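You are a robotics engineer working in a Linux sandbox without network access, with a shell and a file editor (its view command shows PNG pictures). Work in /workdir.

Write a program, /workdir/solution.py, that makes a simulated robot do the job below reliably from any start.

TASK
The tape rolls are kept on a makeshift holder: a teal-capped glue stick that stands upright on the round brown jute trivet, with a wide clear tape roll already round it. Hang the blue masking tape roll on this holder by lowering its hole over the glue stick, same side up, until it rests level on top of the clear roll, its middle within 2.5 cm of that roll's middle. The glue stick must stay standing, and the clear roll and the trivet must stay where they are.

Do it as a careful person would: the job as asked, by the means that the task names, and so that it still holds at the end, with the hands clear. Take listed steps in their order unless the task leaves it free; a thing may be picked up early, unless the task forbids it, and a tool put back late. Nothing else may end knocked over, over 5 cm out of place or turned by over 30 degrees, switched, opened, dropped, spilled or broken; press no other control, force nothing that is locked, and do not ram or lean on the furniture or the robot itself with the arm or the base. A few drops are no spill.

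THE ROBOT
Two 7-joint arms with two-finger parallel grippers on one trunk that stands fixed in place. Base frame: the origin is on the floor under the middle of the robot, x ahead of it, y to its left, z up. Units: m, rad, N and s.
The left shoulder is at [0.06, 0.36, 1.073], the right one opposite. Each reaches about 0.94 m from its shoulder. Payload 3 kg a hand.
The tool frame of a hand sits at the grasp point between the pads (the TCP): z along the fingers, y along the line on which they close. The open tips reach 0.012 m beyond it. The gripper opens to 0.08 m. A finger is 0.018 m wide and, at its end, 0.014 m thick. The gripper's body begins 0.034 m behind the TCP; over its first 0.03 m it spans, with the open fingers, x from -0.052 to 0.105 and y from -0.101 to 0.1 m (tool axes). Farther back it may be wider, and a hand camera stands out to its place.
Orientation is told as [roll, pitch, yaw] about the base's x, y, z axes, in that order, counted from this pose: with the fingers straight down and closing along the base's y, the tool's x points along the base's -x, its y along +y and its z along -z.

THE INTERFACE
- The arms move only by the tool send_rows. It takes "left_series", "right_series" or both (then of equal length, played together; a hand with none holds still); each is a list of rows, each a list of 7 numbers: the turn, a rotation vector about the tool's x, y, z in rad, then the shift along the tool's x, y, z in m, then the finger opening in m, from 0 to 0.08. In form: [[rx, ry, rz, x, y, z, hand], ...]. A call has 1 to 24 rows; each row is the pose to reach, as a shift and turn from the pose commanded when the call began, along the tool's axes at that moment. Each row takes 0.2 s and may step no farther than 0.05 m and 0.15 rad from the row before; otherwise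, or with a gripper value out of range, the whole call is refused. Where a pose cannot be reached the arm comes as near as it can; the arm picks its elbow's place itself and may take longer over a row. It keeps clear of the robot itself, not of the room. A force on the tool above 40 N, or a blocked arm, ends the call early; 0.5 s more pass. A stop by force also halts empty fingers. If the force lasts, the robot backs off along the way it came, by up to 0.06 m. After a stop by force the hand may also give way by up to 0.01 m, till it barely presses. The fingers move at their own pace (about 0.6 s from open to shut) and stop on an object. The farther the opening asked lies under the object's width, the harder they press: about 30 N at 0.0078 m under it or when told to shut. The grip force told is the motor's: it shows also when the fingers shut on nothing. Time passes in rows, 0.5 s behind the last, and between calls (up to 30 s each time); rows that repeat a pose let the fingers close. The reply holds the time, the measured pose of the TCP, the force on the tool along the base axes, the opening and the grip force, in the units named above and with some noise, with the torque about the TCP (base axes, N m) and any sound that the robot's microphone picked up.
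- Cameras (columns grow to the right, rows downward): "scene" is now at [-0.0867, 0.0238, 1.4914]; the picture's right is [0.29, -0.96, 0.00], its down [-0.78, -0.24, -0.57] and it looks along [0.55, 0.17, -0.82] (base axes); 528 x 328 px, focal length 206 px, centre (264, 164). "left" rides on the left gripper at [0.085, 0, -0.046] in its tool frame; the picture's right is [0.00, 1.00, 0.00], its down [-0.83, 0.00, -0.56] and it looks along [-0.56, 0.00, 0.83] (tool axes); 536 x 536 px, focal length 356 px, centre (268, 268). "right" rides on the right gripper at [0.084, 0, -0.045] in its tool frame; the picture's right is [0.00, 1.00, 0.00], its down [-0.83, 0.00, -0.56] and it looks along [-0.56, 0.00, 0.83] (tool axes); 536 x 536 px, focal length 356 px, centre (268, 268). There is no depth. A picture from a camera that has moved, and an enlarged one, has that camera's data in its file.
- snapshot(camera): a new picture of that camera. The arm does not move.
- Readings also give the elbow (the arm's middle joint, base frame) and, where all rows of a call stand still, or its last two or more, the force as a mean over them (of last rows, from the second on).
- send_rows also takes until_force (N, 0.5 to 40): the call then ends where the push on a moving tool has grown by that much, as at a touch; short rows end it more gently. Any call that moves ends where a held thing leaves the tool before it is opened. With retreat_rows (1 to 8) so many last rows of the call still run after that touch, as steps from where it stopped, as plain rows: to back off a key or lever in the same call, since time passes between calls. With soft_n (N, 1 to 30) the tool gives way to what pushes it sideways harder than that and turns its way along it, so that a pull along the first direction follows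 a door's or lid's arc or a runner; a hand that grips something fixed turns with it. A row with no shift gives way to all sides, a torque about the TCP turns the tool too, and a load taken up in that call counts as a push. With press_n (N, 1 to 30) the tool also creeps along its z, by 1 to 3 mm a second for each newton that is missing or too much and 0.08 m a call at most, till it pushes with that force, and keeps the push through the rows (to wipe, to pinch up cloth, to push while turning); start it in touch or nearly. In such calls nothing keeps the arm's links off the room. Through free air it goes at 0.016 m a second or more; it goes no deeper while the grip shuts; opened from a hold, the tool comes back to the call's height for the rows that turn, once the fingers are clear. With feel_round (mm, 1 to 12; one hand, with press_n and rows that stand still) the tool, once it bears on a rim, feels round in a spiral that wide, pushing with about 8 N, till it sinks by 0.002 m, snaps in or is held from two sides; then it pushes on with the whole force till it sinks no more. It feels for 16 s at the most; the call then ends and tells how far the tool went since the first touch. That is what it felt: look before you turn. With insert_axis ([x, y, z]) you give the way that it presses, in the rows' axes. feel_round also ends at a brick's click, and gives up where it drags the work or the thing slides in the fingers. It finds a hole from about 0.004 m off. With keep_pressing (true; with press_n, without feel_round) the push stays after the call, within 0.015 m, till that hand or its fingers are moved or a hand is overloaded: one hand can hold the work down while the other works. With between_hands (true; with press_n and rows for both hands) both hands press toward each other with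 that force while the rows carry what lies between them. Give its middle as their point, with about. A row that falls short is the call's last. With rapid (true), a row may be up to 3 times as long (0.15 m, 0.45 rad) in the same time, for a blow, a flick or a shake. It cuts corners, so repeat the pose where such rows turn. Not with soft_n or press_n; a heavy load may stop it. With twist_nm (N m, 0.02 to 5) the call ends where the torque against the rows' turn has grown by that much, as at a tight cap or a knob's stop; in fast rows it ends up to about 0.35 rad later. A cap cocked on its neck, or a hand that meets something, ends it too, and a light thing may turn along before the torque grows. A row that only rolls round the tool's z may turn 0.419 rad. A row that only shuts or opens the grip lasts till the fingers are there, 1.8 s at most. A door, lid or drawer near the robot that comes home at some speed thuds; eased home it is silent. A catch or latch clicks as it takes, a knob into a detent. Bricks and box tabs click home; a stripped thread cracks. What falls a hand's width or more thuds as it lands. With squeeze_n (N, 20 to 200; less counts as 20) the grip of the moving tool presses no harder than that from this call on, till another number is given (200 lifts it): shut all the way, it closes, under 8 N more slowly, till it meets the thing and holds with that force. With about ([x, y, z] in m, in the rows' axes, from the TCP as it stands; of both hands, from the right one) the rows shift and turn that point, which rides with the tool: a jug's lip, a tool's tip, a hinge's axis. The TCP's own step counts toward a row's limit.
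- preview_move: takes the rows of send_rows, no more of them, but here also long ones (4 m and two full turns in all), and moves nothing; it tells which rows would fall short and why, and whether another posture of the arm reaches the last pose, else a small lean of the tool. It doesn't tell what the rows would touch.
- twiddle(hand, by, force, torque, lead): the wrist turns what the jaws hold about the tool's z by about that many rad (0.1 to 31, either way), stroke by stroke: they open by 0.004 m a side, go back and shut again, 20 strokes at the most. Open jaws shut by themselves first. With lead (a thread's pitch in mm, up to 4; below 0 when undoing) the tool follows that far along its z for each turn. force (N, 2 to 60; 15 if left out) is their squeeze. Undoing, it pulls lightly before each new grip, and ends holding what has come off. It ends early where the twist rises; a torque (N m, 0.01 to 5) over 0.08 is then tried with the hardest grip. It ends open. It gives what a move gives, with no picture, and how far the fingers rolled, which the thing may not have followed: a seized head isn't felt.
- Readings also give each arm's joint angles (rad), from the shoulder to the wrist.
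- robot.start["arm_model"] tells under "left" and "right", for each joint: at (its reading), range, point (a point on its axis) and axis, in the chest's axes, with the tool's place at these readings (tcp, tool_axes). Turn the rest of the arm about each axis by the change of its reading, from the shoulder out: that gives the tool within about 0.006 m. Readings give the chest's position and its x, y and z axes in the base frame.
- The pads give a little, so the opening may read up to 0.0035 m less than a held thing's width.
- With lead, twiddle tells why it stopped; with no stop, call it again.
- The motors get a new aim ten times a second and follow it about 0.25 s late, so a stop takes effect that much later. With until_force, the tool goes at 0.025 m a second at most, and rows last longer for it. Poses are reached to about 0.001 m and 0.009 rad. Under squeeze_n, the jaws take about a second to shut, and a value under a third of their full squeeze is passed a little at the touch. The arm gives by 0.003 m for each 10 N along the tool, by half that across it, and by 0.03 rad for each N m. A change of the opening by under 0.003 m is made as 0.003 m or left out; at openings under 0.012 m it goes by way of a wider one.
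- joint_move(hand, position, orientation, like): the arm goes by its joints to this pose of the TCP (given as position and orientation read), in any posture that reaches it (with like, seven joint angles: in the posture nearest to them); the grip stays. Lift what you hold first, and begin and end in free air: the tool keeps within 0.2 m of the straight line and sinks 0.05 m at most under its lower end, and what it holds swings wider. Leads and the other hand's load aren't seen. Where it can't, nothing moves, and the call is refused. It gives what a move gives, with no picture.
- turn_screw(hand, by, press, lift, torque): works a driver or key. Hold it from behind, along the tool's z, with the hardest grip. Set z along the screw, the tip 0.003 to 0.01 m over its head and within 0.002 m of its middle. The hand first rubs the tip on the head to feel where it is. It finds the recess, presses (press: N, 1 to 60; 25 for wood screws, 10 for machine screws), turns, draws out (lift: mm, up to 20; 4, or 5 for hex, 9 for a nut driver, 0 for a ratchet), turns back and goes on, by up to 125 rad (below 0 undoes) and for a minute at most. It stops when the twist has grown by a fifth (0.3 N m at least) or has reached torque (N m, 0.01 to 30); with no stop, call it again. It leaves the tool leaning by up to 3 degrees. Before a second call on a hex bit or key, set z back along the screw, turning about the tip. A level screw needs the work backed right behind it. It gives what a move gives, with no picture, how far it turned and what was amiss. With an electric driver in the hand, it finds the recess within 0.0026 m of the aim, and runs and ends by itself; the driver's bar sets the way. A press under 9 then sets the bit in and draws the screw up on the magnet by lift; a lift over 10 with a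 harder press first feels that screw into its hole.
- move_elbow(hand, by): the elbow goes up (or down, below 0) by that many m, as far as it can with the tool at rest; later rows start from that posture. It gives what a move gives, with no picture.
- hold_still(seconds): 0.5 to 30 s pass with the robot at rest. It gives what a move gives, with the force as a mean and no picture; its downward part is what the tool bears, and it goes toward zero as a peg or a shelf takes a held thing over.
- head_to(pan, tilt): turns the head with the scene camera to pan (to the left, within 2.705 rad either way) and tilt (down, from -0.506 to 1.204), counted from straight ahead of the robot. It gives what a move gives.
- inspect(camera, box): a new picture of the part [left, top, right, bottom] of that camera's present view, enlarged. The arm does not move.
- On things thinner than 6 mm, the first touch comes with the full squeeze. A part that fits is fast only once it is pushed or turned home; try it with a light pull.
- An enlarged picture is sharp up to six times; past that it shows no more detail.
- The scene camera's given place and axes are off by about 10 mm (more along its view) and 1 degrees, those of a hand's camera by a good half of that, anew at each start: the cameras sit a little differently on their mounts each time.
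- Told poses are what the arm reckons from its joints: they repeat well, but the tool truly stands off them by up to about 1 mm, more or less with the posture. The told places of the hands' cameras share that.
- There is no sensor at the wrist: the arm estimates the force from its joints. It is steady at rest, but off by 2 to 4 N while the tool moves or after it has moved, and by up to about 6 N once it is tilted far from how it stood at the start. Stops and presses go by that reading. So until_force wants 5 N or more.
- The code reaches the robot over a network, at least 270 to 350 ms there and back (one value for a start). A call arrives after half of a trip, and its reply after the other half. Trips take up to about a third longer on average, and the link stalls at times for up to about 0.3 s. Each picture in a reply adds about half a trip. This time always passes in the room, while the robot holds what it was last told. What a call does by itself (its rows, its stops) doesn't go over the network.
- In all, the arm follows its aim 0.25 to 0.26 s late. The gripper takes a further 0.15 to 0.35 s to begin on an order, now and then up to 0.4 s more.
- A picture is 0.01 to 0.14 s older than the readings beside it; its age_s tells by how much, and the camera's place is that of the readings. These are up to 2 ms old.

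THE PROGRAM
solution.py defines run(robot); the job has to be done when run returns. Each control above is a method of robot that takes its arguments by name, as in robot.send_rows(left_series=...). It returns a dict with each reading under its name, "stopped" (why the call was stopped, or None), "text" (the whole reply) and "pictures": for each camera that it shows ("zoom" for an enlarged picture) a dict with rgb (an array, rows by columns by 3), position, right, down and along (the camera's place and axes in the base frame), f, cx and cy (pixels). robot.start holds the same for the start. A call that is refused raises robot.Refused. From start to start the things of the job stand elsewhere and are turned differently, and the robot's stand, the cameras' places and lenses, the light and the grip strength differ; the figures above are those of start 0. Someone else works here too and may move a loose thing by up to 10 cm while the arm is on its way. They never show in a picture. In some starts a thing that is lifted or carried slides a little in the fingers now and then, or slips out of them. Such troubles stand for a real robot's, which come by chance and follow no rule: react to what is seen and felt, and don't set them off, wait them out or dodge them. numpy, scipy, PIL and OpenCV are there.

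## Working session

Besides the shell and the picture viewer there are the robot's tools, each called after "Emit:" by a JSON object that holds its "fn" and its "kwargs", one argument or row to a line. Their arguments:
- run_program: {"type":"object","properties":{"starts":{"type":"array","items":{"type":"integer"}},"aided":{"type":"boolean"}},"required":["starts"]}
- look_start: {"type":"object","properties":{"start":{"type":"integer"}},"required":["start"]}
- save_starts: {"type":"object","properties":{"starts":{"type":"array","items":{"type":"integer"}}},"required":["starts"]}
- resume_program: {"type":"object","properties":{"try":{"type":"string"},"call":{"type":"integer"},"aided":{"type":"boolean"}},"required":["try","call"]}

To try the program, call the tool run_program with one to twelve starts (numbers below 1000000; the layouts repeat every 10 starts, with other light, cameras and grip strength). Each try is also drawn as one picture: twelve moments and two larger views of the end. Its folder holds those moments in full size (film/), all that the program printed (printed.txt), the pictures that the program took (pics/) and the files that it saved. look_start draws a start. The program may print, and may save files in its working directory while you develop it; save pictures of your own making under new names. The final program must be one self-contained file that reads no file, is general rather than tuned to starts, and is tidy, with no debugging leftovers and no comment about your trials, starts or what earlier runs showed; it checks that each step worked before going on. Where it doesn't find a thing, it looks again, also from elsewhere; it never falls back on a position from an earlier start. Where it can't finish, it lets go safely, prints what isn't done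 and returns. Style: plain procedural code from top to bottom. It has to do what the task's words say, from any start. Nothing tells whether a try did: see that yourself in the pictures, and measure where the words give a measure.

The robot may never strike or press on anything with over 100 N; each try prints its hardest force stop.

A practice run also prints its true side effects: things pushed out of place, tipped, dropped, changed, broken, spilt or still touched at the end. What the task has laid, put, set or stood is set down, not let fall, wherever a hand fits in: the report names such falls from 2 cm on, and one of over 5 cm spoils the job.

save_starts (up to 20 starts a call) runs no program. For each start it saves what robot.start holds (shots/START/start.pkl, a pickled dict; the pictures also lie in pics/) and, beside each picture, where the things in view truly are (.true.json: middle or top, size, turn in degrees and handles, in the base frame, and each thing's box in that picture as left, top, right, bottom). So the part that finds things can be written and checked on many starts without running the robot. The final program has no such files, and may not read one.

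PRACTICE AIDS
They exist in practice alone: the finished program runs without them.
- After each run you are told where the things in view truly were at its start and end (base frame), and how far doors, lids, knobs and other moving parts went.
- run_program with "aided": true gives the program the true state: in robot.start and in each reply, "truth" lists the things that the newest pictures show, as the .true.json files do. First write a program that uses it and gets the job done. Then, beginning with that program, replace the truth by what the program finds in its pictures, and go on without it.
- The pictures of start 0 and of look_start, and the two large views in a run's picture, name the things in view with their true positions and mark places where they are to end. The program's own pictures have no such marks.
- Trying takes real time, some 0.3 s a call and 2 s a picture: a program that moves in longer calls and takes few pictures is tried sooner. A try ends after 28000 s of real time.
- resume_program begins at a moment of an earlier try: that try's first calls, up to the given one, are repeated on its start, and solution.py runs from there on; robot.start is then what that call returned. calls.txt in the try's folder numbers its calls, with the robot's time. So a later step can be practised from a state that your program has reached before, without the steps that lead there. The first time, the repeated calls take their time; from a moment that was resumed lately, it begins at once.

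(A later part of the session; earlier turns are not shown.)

```bash
cd /workdir; sed -n 305,416p solution.py
```

```text
    """
    step = 0.0001
    rings = np.array([circle(top, ROLL_RADIUS + more, 720) for more in np.arange(-0.002, 0.004, step)])
    blue = map_coordinates(colour_mask(view, "blue").astype(float), project(view, rings).T[::-1], order=1)
    outline = blue.sum(1) * step
    bulge = outline - median_filter(outline, 121, mode="wrap")
    bulge = np.roll(bulge, 20 - bulge.argmax())
    before, after = bulge[8:16].mean(), bulge[25:33].mean()
    if min(np.median(outline), bulge[20]) < 0.001 or abs(min(before, after)) > 0.0003 or abs(before - after) < 0.0004:
        return 0
    return np.sign(before - after)


def see_holder(view):
    """The table's height and the middles of the cap's top, the clear roll's rim and the trivet's edge, or None."""
    heights = {"cap": STICK_TOP, "rim": CLEAR_TOP, "trivet": TRIVET_EDGE}

    def holder_at(x):
        return dict({name: np.r_[xy, x[6] + heights[name]] for name, xy in zip(heights, x[:6].reshape(3, 2))},
                    table=x[6])

    def misses(x):
        holder = holder_at(x)
        return [cap_miss(view, cap, holder["cap"]), cylinder_miss(view, rim, holder["rim"], CLEAR_BORE),
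                cylinder_miss(view, trivet, holder["trivet"], TRIVET_RADIUS)]

    for cap in outlines(view, "teal"):
        top = fit(lambda x: cap_miss(view, cap, x), place_by_size(view, cap, CAP_HEIGHT), (5, 0.7))
        if np.mean(np.abs(cap_miss(view, cap, top)) < 1.5) < 0.5:
            continue
        places = np.r_[top[:2], top[:2], top[:2], top[2] - STICK_TOP]
        for _ in range(2):
            rim = circle_edge(view, holder_at(places)["rim"], CLEAR_BORE)
            trivet = circle_edge(view, holder_at(places)["trivet"], TRIVET_RADIUS)
            places = fit(lambda x: np.concatenate(misses(x)), places, (3, 0.7))
        if min(np.sum(np.abs(miss) < 1) for miss in misses(places)) >= 40:
            return holder_at(places)
    return None


def see_mat(view, place, table):
    """How far ahead the turf mat begins behind a place; infinitely far if it is not in the picture."""
    red, green, blue = np.log(cv2.blur(view["rgb"], (5, 5)) + 12).transpose(2, 0, 1)
    mask = ((green - red > 0.12) & (green - blue > 0.3)).astype(np.uint8)
    origin, ray = rays(view, np.argwhere(cv2.morphologyEx(mask, cv2.MORPH_OPEN, np.ones((11, 11))))[:, ::-1])
    points = origin + ray * (table + MAT_UNDERSIDE - origin[2]) / ray[:, 2:]
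    return points[np.abs(points[:, 1] - place[1]) < 0.16, 0].min(initial=np.inf)


def cap_in_place(view, holder):
    """Whether the stick is seen standing where the holder has it. Takes a slight shift over into the holder."""
    for cap in outlines(view, "teal"):
        top = holder["cap"] + np.r_[fit(lambda x: cap_miss(view, cap, holder["cap"] + np.r_[x, 0]),
                                        np.zeros(2), (5, 0.7)), 0]
        if apart(top, holder["cap"]) < 0.01 and np.mean(np.abs(cap_miss(view, cap, top)) < 1.5) > 0.35:
            holder["cap"] = top
            return True
    return False


# ---------------------------------------------------------------- the arm

def hand_pose(arm, hand="right"):
    return np.array(arm["now"][hand + "_position"], float), axes_of(arm["now"][hand + "_orientation"])


def rows_to(arm, position, axes, step=0.035, hand="right"):
    here, frame = hand_pose(arm, hand)
    first, last = angles_of(frame), angles_of(axes)
    count = int(max(np.linalg.norm(position - here) / step, np.abs(last - first).sum() / 0.14)) + 1
    return [np.r_[Rotation.from_matrix(frame.T @ axes_of(first + share * (last - first))).as_rotvec(),
                  share * (position - here) @ frame, arm["opening"]].tolist()
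            for share in np.arange(1, count + 1) / count]


def move(arm, position, axes, step=0.035, hand="right", **stops):
    """Moves a hand along a straight line and tells whether it got there."""
    for _ in range(4):
        rows = rows_to(arm, position, axes, step, hand)
        arm["now"] = arm["robot"].send_rows(**{hand + "_series": rows[:24]}, **stops)
        if arm["now"]["stopped"] or len(rows) <= 24:
            break
    return not arm["now"]["stopped"] and np.linalg.norm(hand_pose(arm, hand)[0] - position) < 0.006


def overhead(arm, position):
    """The point at travel height to and from which a place is reached: right above it, but in front of the mat."""
    return np.array([min(position[0], arm["mat"] - BEFORE_MAT), position[1], arm["travel height"]])


def drawn_out(arm, position):
    """The point low over the table to which a roll under the mat is drawn before it is lifted."""
    return np.r_[overhead(arm, position)[:2], position[2] + 0.015]


def go_over(arm, position, axes):
    """Goes to the point overhead of a pose and tells whether the hand can reach down to that pose from there.

    A wrist that is bent the wrong way for it is swung round, higher up and with the fingers pointing steeply down.
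    """
    above = overhead(arm, position)
    for swing in ([], [0.0, -1.2], [0.0]):
        for turn in swing:
            move(arm, above + 0.1 * UP, steep_axes(position, turn))
        arrived = move(arm, above, axes)
        verdict = arm["robot"].preview_move(right_series=rows_to(arm, position, axes)[-1:])["text"]
        if "another posture of the arm reaches" not in verdict:
            break
    return arrived and "fall short" not in verdict


def rise(arm):
```

```bash
cd /workdir; for s in 37 34; do echo == $s; ls runs/033_start$s runs/033_start$s/pics; cut -c1-220 runs/033_start$s/calls.txt; cat runs/033_start$s/printed.txt; done
```

```text
== 37
runs/033_start37:
calls.txt
film
film.png
pics
printed.txt
solution.py

runs/033_start37/pics:
000_left.json
000_left.png
000_right.json
000_right.png
000_scene.json
000_scene.png
005_right.json
005_right.png
007_right.json
007_right.png
010_right.json
010_right.png
012_right.json
012_right.png
014_right.json
014_right.png
016_zoom.json
016_zoom.png
023_right.json
023_right.png
028_right.json
028_right.png
030_right.json
030_right.png
032_right.json
032_right.png
038_right.json
038_right.png
040_right.json
040_right.png
042_right.json
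042_right.png
045_right.json
045_right.png
047_right.json
047_right.png
048_zoom.json
048_zoom.png
1 2.1 s send_rows
2 7.7 s send_rows
3 9.9 s send_rows
4 10.2 s snapshot
5 12.2 s send_rows
6 12.5 s snapshot
7 14.7 s send_rows
8 15.0 s snapshot
9 17.9 s send_rows
10 18.2 s snapshot
11 19.5 s send_rows
12 19.8 s snapshot
13 20.2 s inspect
14 22.1 s send_rows
15 22.4 s preview_move
16 23.9 s send_rows
17 24.2 s preview_move
18 25.9 s send_rows
19 26.2 s snapshot
20 29.0 s send_rows
21 30.6 s send_rows
22 32.8 s send_rows
23 33.1 s snapshot
24 36.0 s send_rows
25 36.3 s snapshot
26 37.6 s send_rows
27 38.0 s snapshot
28 40.1 s send_rows
29 41.5 s send_rows
30 43.2 s send_rows
31 43.5 s snapshot
32 45.7 s send_rows
33 46.0 s snapshot
34 48.1 s send_rows
35 48.5 s snapshot
36 50.8 s send_rows
37 51.1 s snapshot
38 52.8 s send_rows
39 53.1 s snapshot
40 53.6 s inspect
41 55.4 s send_rows
Done: the blue roll rests level on the clear roll, round the standing glue stick.
== 34
runs/033_start34:
calls.txt
film
film.png
pics
printed.txt
solution.py

runs/033_start34/pics:
000_left.json
000_left.png
000_right.json
000_right.png
000_scene.json
000_scene.png
005_right.json
005_right.png
007_right.json
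007_right.png
010_right.json
010_right.png
013_right.json
013_right.png
015_right.json
015_right.png
016_zoom.json
016_zoom.png
023_right.json
023_right.png
027_right.json
027_right.png
029_right.json
029_right.png
031_right.json
031_right.png
034_right.json
034_right.png
035_zoom.json
035_zoom.png
042_right.json
042_right.png
047_right.json
047_right.png
049_right.json
049_right.png
052_right.json
052_right.png
054_right.json
054_right.png
059_right.json
059_right.png
062_right.json
062_right.png
064_right.json
064_right.png
065_zoom.json
065_zoom.png
1 2.1 s send_rows
2 7.8 s send_rows
3 10.0 s send_rows
4 10.3 s snapshot
5 12.5 s send_rows
6 12.8 s snapshot
7 15.1 s send_rows
8 15.5 s snapshot
9 18.3 s send_rows
10 18.6 s snapshot
11 19.8 s send_rows
12 20.1 s snapshot
13 20.6 s inspect
14 22.4 s send_rows
15 22.8 s preview_move
16 24.4 s send_rows
17 24.7 s preview_move
18 26.1 s send_rows
19 26.4 s snapshot
20 28.6 s send_rows
21 30.9 s send_rows
22 31.2 s snapshot
23 33.4 s send_rows
24 33.7 s snapshot
25 35.2 s send_rows
26 35.5 s snapshot
27 37.3 s send_rows
28 37.6 s snapshot
29 38.1 s inspect
30 39.8 s send_rows
31 40.2 s preview_move
32 41.7 s send_rows
33 42.0 s preview_move
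34 43.5 s send_rows
35 43.8 s snapshot
36 46.7 s send_rows
37 48.4 s send_rows
38 50.7 s send_rows
39 51.0 s snapshot
40 54.1 s send_rows
41 54.4 s snapshot
42 56.2 s send_rows
43 56.5 s snapshot
44 59.2 s send_rows
45 59.5 s snapshot
46 61.2 s send_rows
47 62.9 s send_rows
48 64.6 s send_rows
49 64.9 s snapshot
50 66.3 s send_rows
51 66.6 s snapshot
52 68.3 s send_rows
53 68.6 s snapshot
54 69.1 s inspect
55 70.9 s send_rows
Done: the blue roll rests level on the clear roll, round the standing glue stick.
```

View /workdir/runs/033_start37/film.png

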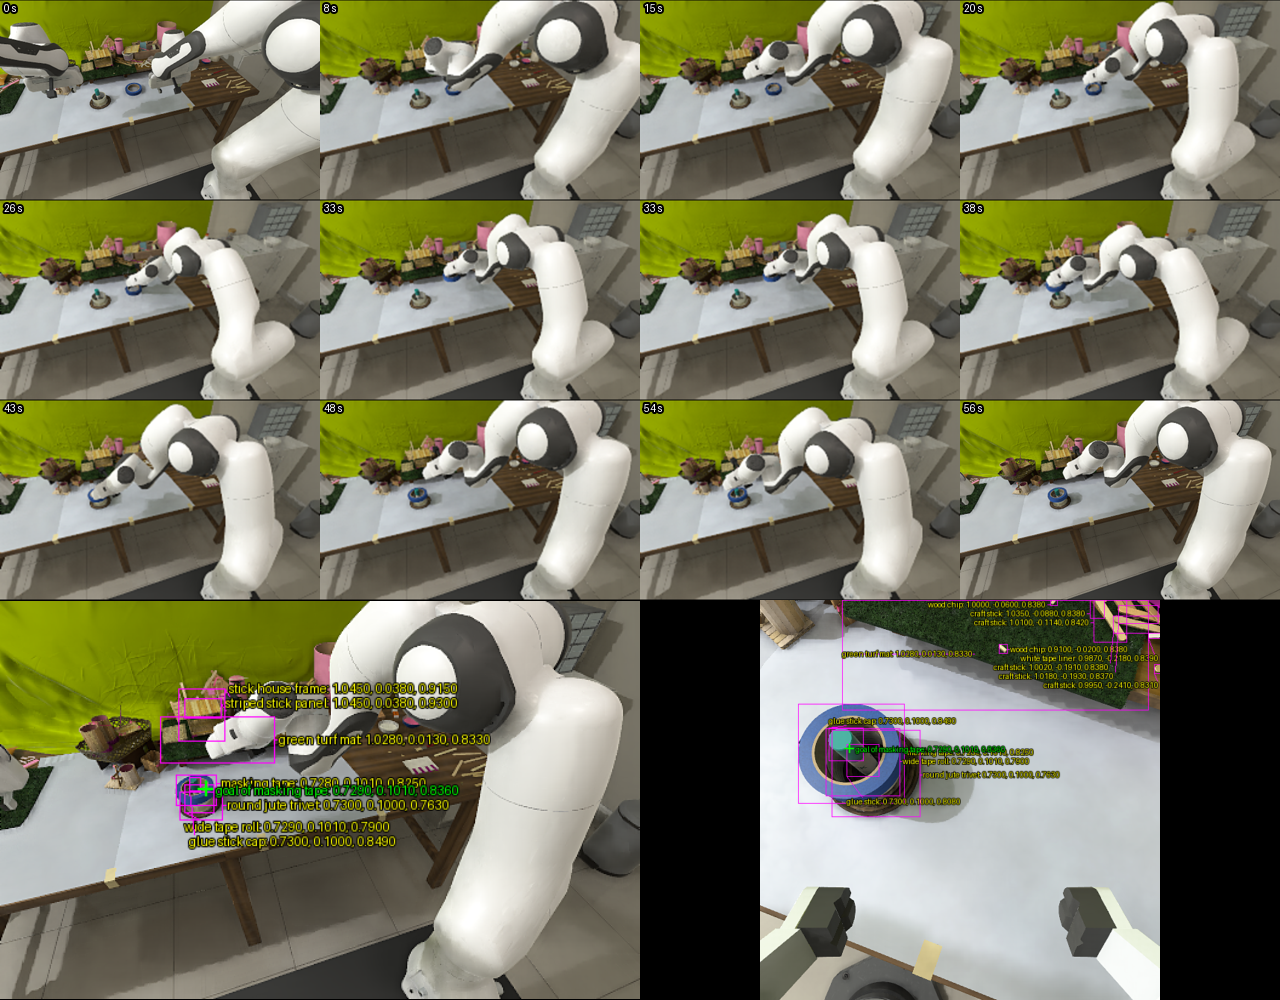

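```bash
cd /workdir; cat dev/pp.py; python3 dev/pp.py runs/033_start37 375 28,30,32,38,40,42,45,47
```

```text
import sys,glob,cv2,numpy as np
d,size=sys.argv[1],int(sys.argv[2]); fs=sorted(glob.glob(d+'/pics/*_right.png'))
if len(sys.argv)>3: fs=[f for f in fs if int(f.split('/')[-1][:3]) in map(int,sys.argv[3].split(','))]
ims=[]
for f in fs:
    im=cv2.resize(cv2.imread(f),(size,size),interpolation=cv2.INTER_AREA); cv2.putText(im,f.split('/')[-1][:3],(4,16),0,.55,(0,0,255),2); ims.append(im)
n=max(1,1500//size)
while len(ims)%n: ims.append(np.zeros_like(ims[0]))
cv2.imwrite('/tmp/z.png',np.vstack([np.hstack(ims[i:i+n]) for i in range(0,len(ims),n)]))
```

View /tmp/z.png

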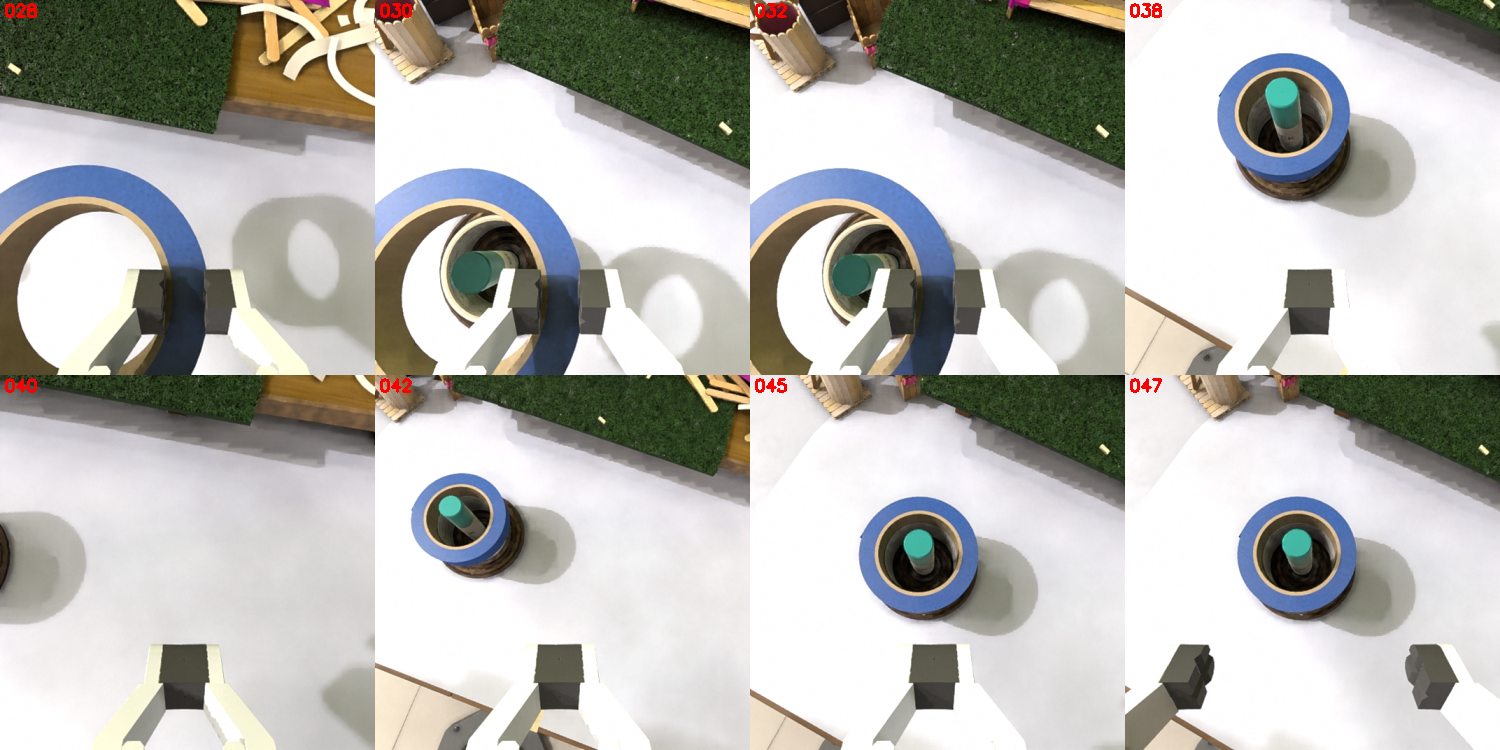

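```bash
cd /workdir; python3 dev/pp.py runs/033_start34 250; cp /tmp/z.png /tmp/z34.png; for s in 38 40 41 42; do python3 dev/pp.py runs/033_start$s 250; cp /tmp/z.png /tmp/z$s.png; done; for s in 33 35 36 39; do wc -l runs/033_start$s/calls.txt; done
```

```text
39 runs/033_start33/calls.txt
39 runs/033_start35/calls.txt
43 runs/033_start36/calls.txt
39 runs/033_start39/calls.txt
```

View /tmp/z34.png

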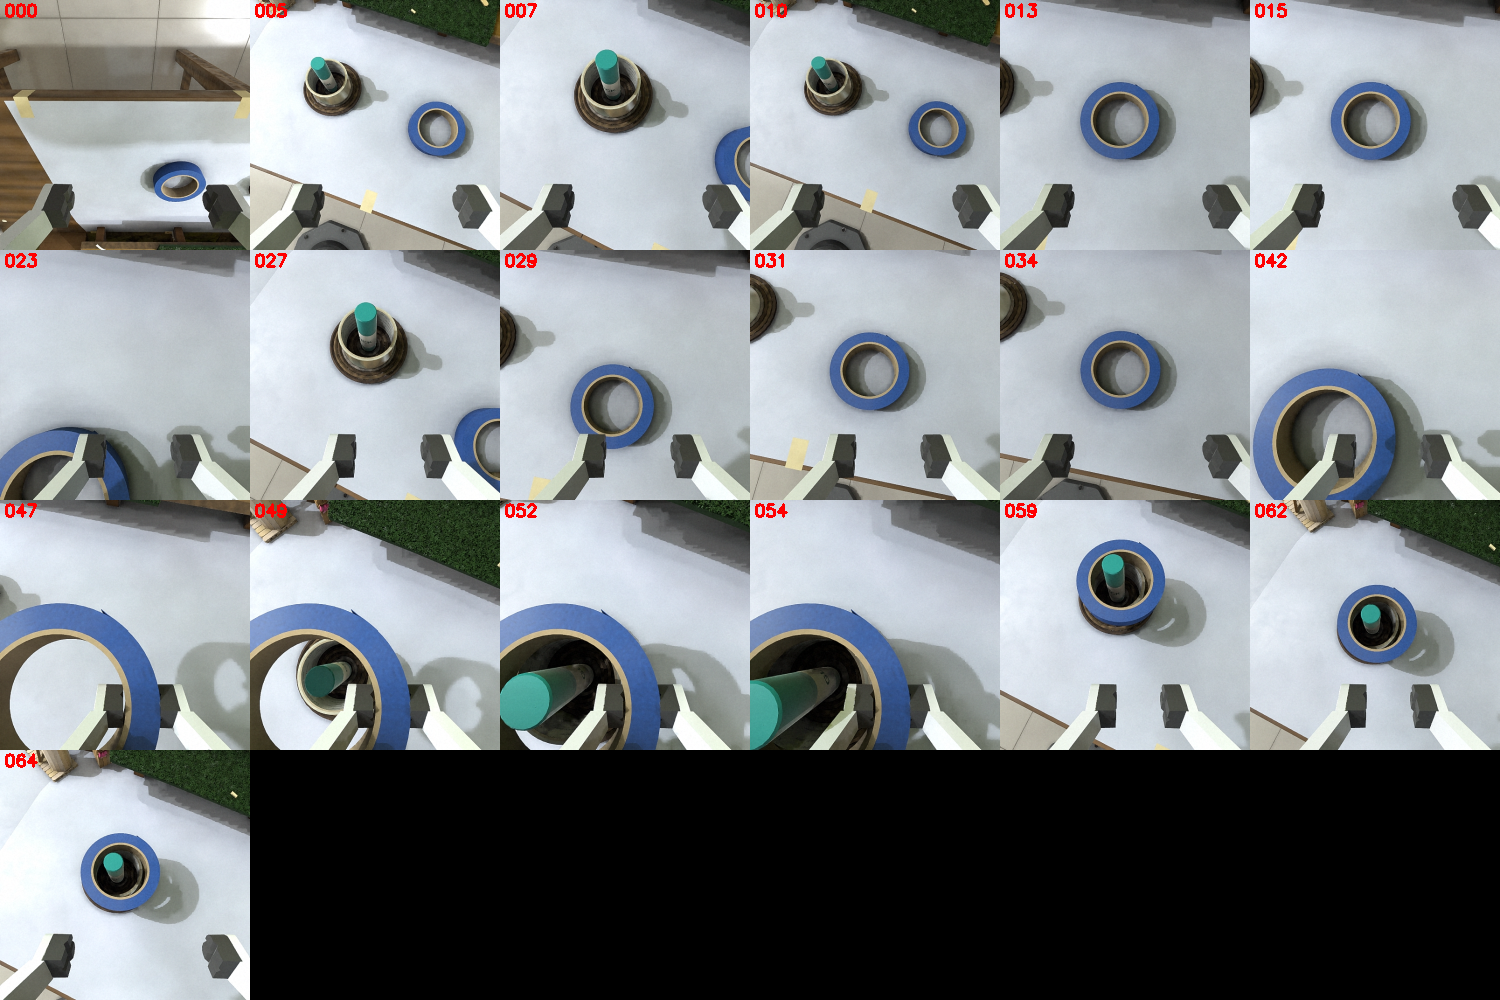

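View /tmp/z38.png

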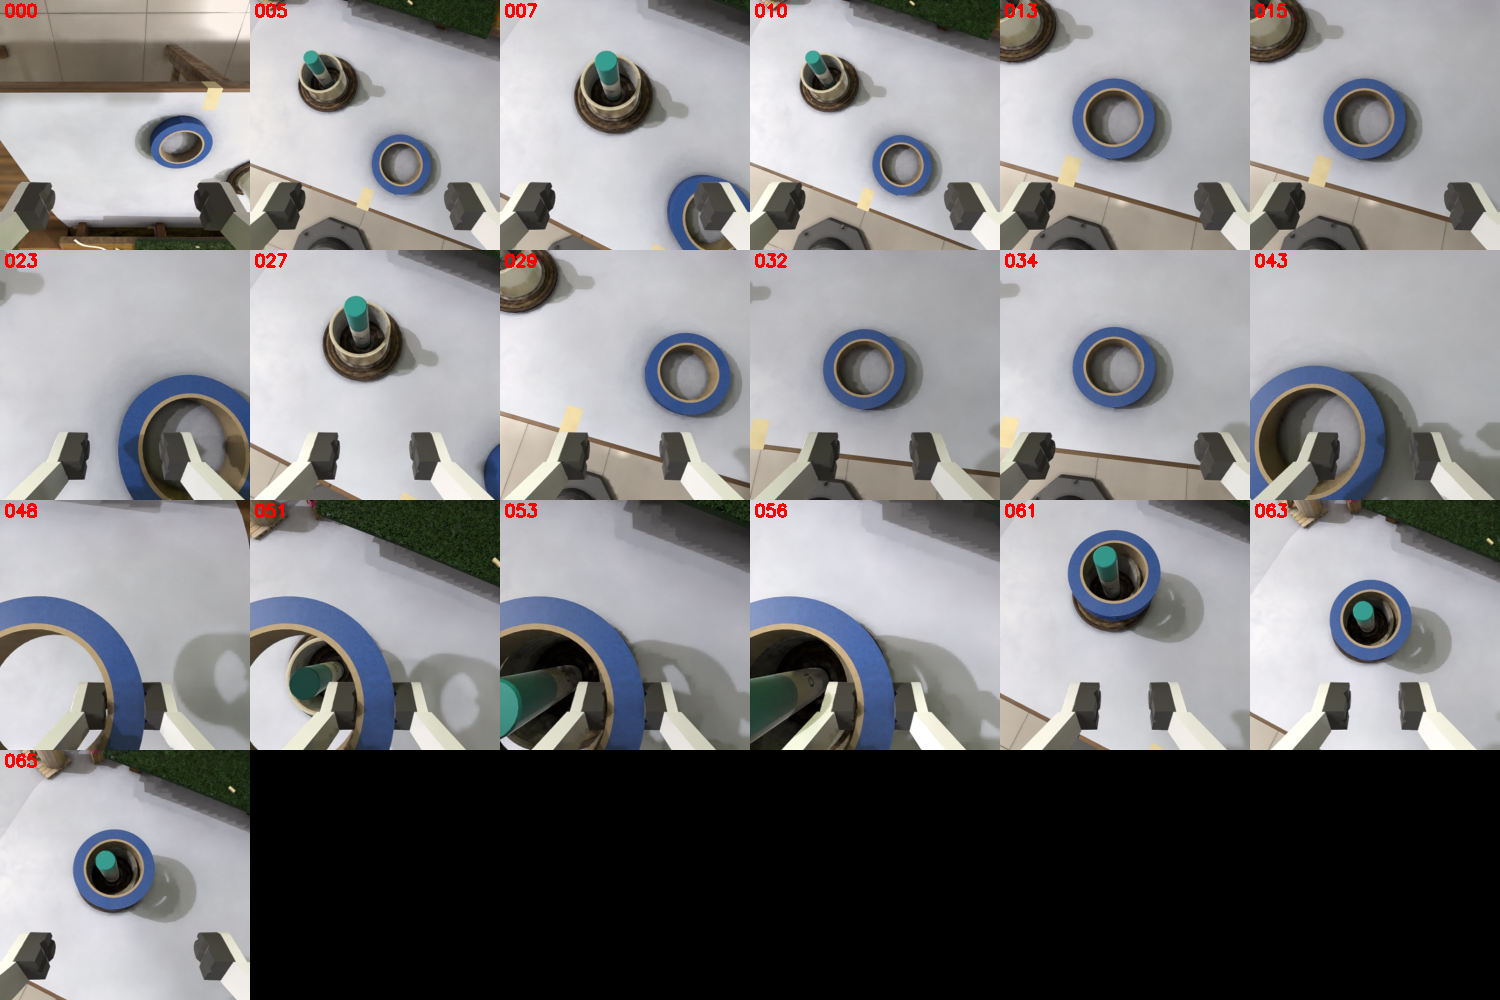

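View /tmp/z40.png

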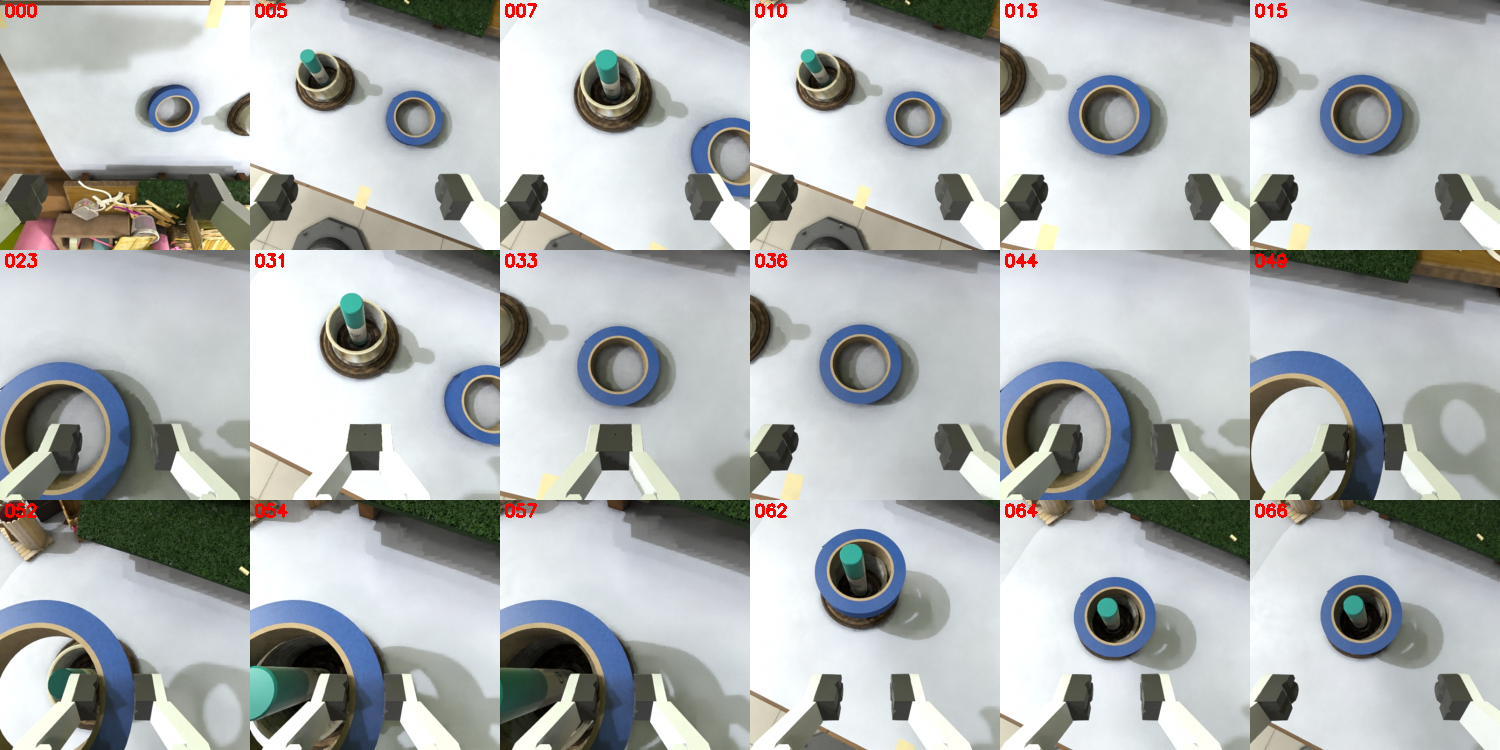

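View /tmp/z41.png

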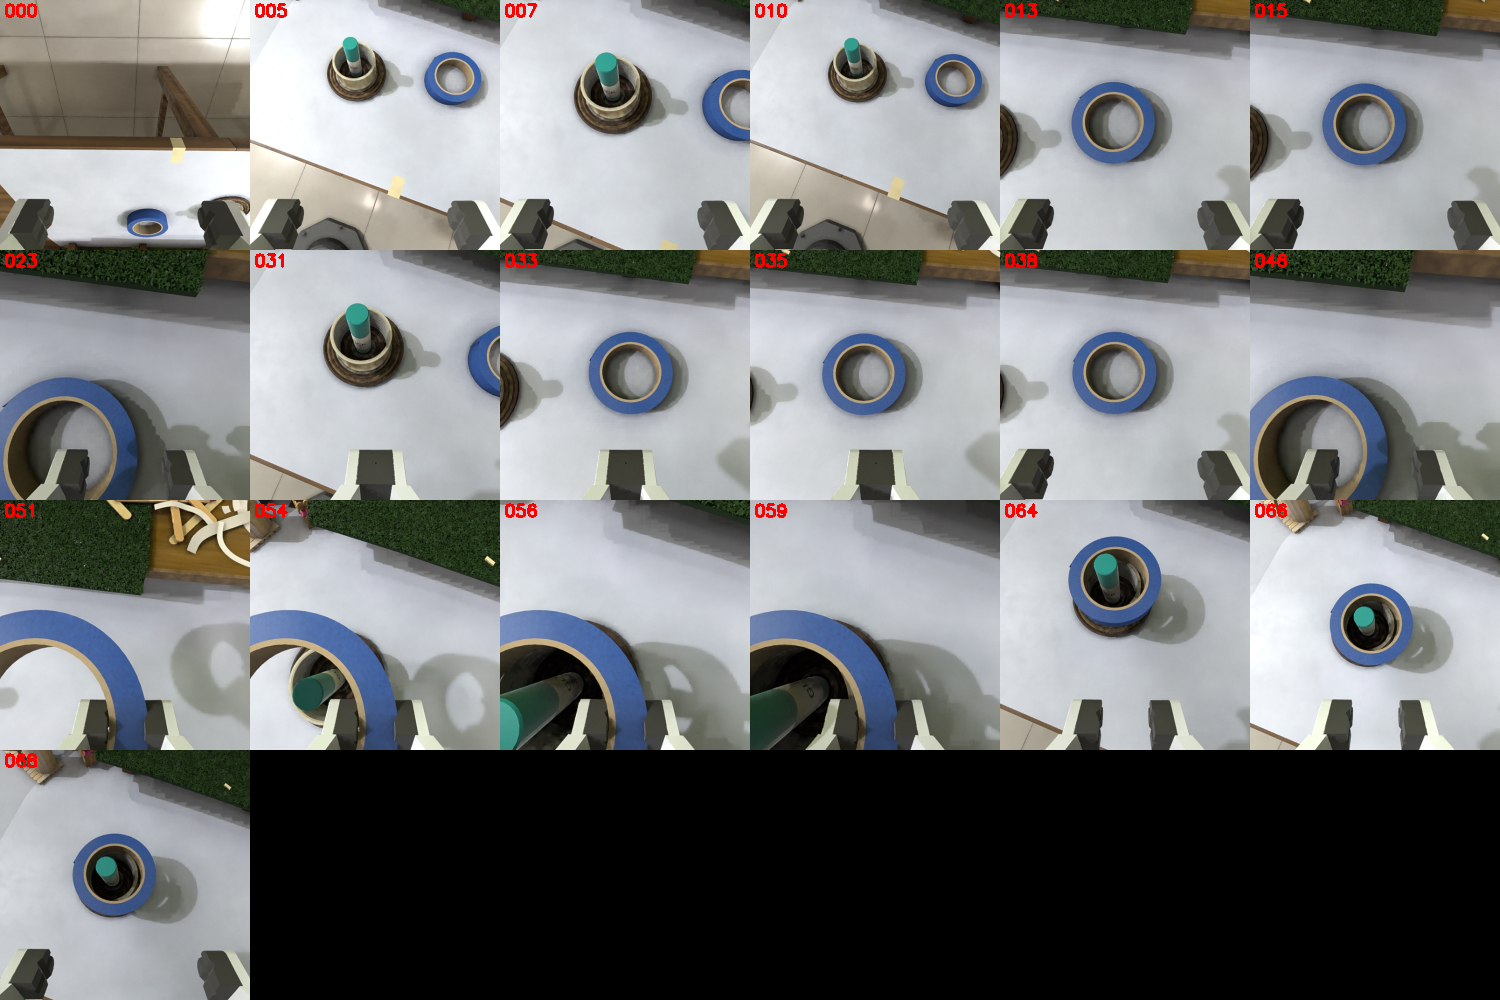

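View /tmp/z42.png

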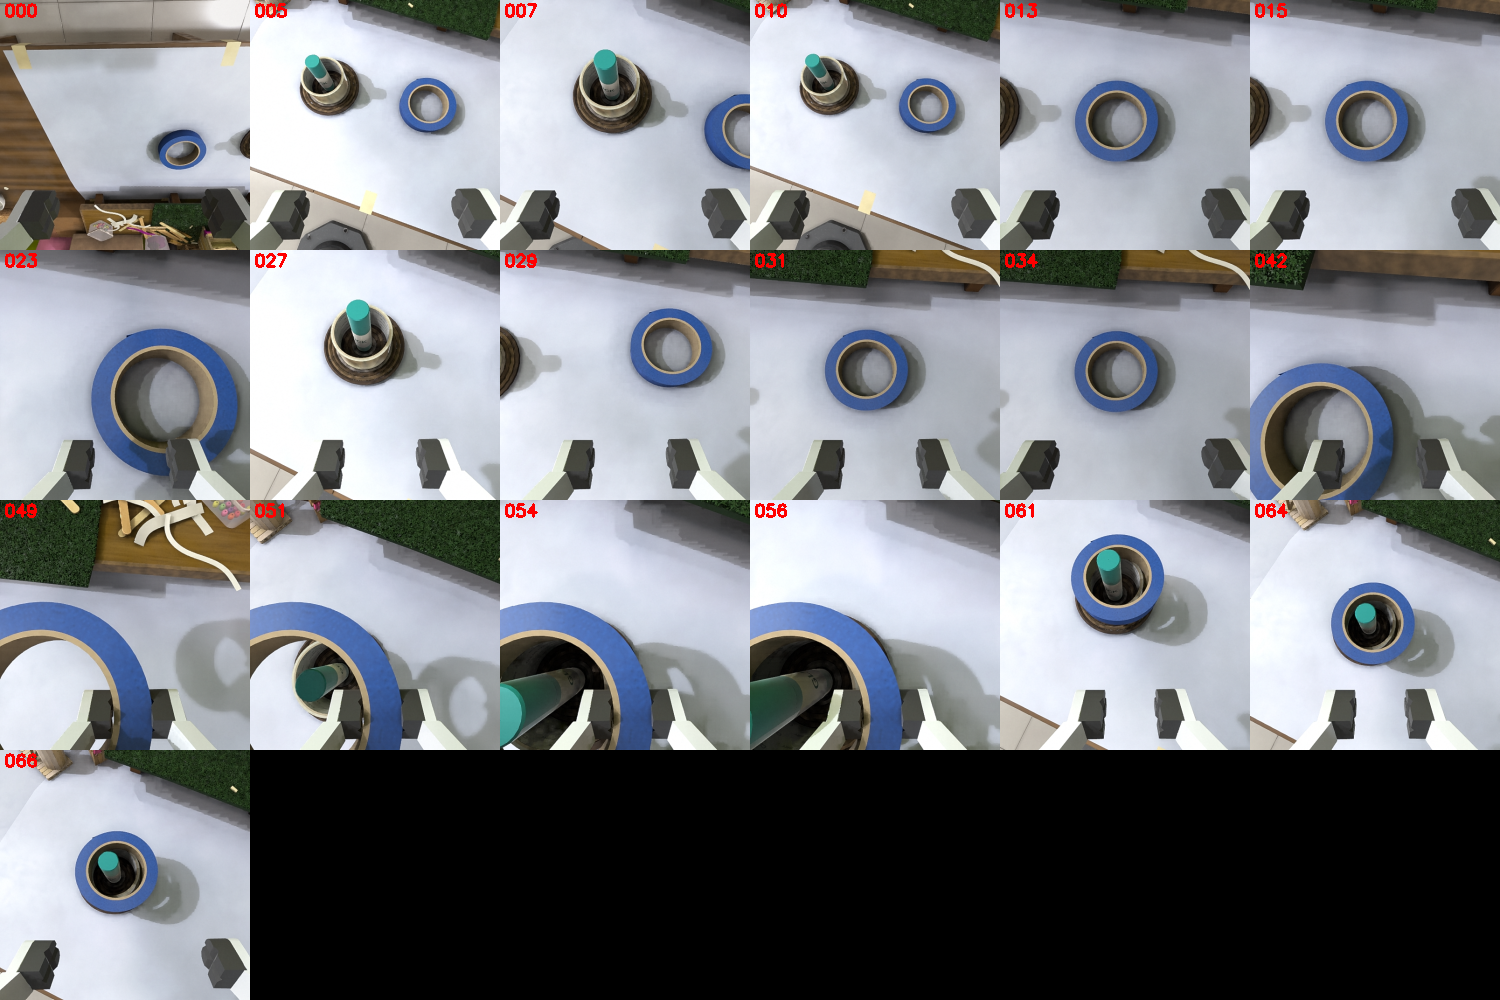

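```bash
cd /workdir; for s in 33 40 41 36; do echo == $s; sed -n 18,36p runs/033_start$s/calls.txt | tr '\n' ';'; echo; done
```

```text
== 33
18 26.7 s send_rows;19 27.1 s snapshot;20 30.1 s send_rows;21 31.8 s send_rows;22 34.2 s send_rows;23 34.6 s snapshot;24 37.6 s send_rows;25 38.0 s snapshot;26 39.9 s send_rows;27 40.2 s snapshot;28 42.8 s send_rows;29 43.2 s snapshot;30 45.0 s send_rows;31 46.8 s send_rows;32 48.7 s send_rows;33 49.0 s snapshot;34 50.6 s send_rows;35 51.0 s snapshot;36 52.9 s send_rows;
== 40
18 27.0 s send_rows;19 27.4 s snapshot;20 30.2 s send_rows;21 32.1 s send_rows;22 33.8 s send_rows;23 35.4 s send_rows;24 37.4 s send_rows;25 37.8 s snapshot;26 40.0 s send_rows;27 40.3 s snapshot;28 42.1 s send_rows;29 42.5 s snapshot;30 43.0 s inspect;31 44.8 s send_rows;32 45.2 s preview_move;33 46.8 s send_rows;34 47.1 s preview_move;35 48.7 s send_rows;36 49.0 s snapshot;
== 41
18 26.9 s send_rows;19 27.3 s snapshot;20 30.2 s send_rows;21 31.9 s send_rows;22 33.7 s send_rows;23 35.2 s send_rows;24 37.6 s send_rows;25 38.0 s snapshot;26 40.2 s send_rows;27 40.6 s snapshot;28 42.0 s send_rows;29 42.4 s snapshot;30 44.1 s send_rows;31 44.5 s snapshot;32 45.1 s inspect;33 46.9 s send_rows;34 47.3 s preview_move;35 48.9 s send_rows;36 49.2 s preview_move;
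== 36
18 28.7 s send_rows;19 29.0 s preview_move;20 30.5 s send_rows;21 30.8 s preview_move;22 32.5 s send_rows;23 32.8 s snapshot;24 35.7 s send_rows;25 37.3 s send_rows;26 39.5 s send_rows;27 39.8 s snapshot;28 42.7 s send_rows;29 43.0 s snapshot;30 44.8 s send_rows;31 45.1 s snapshot;32 47.9 s send_rows;33 48.2 s snapshot;34 50.0 s send_rows;35 51.8 s send_rows;36 53.6 s send_rows;
```

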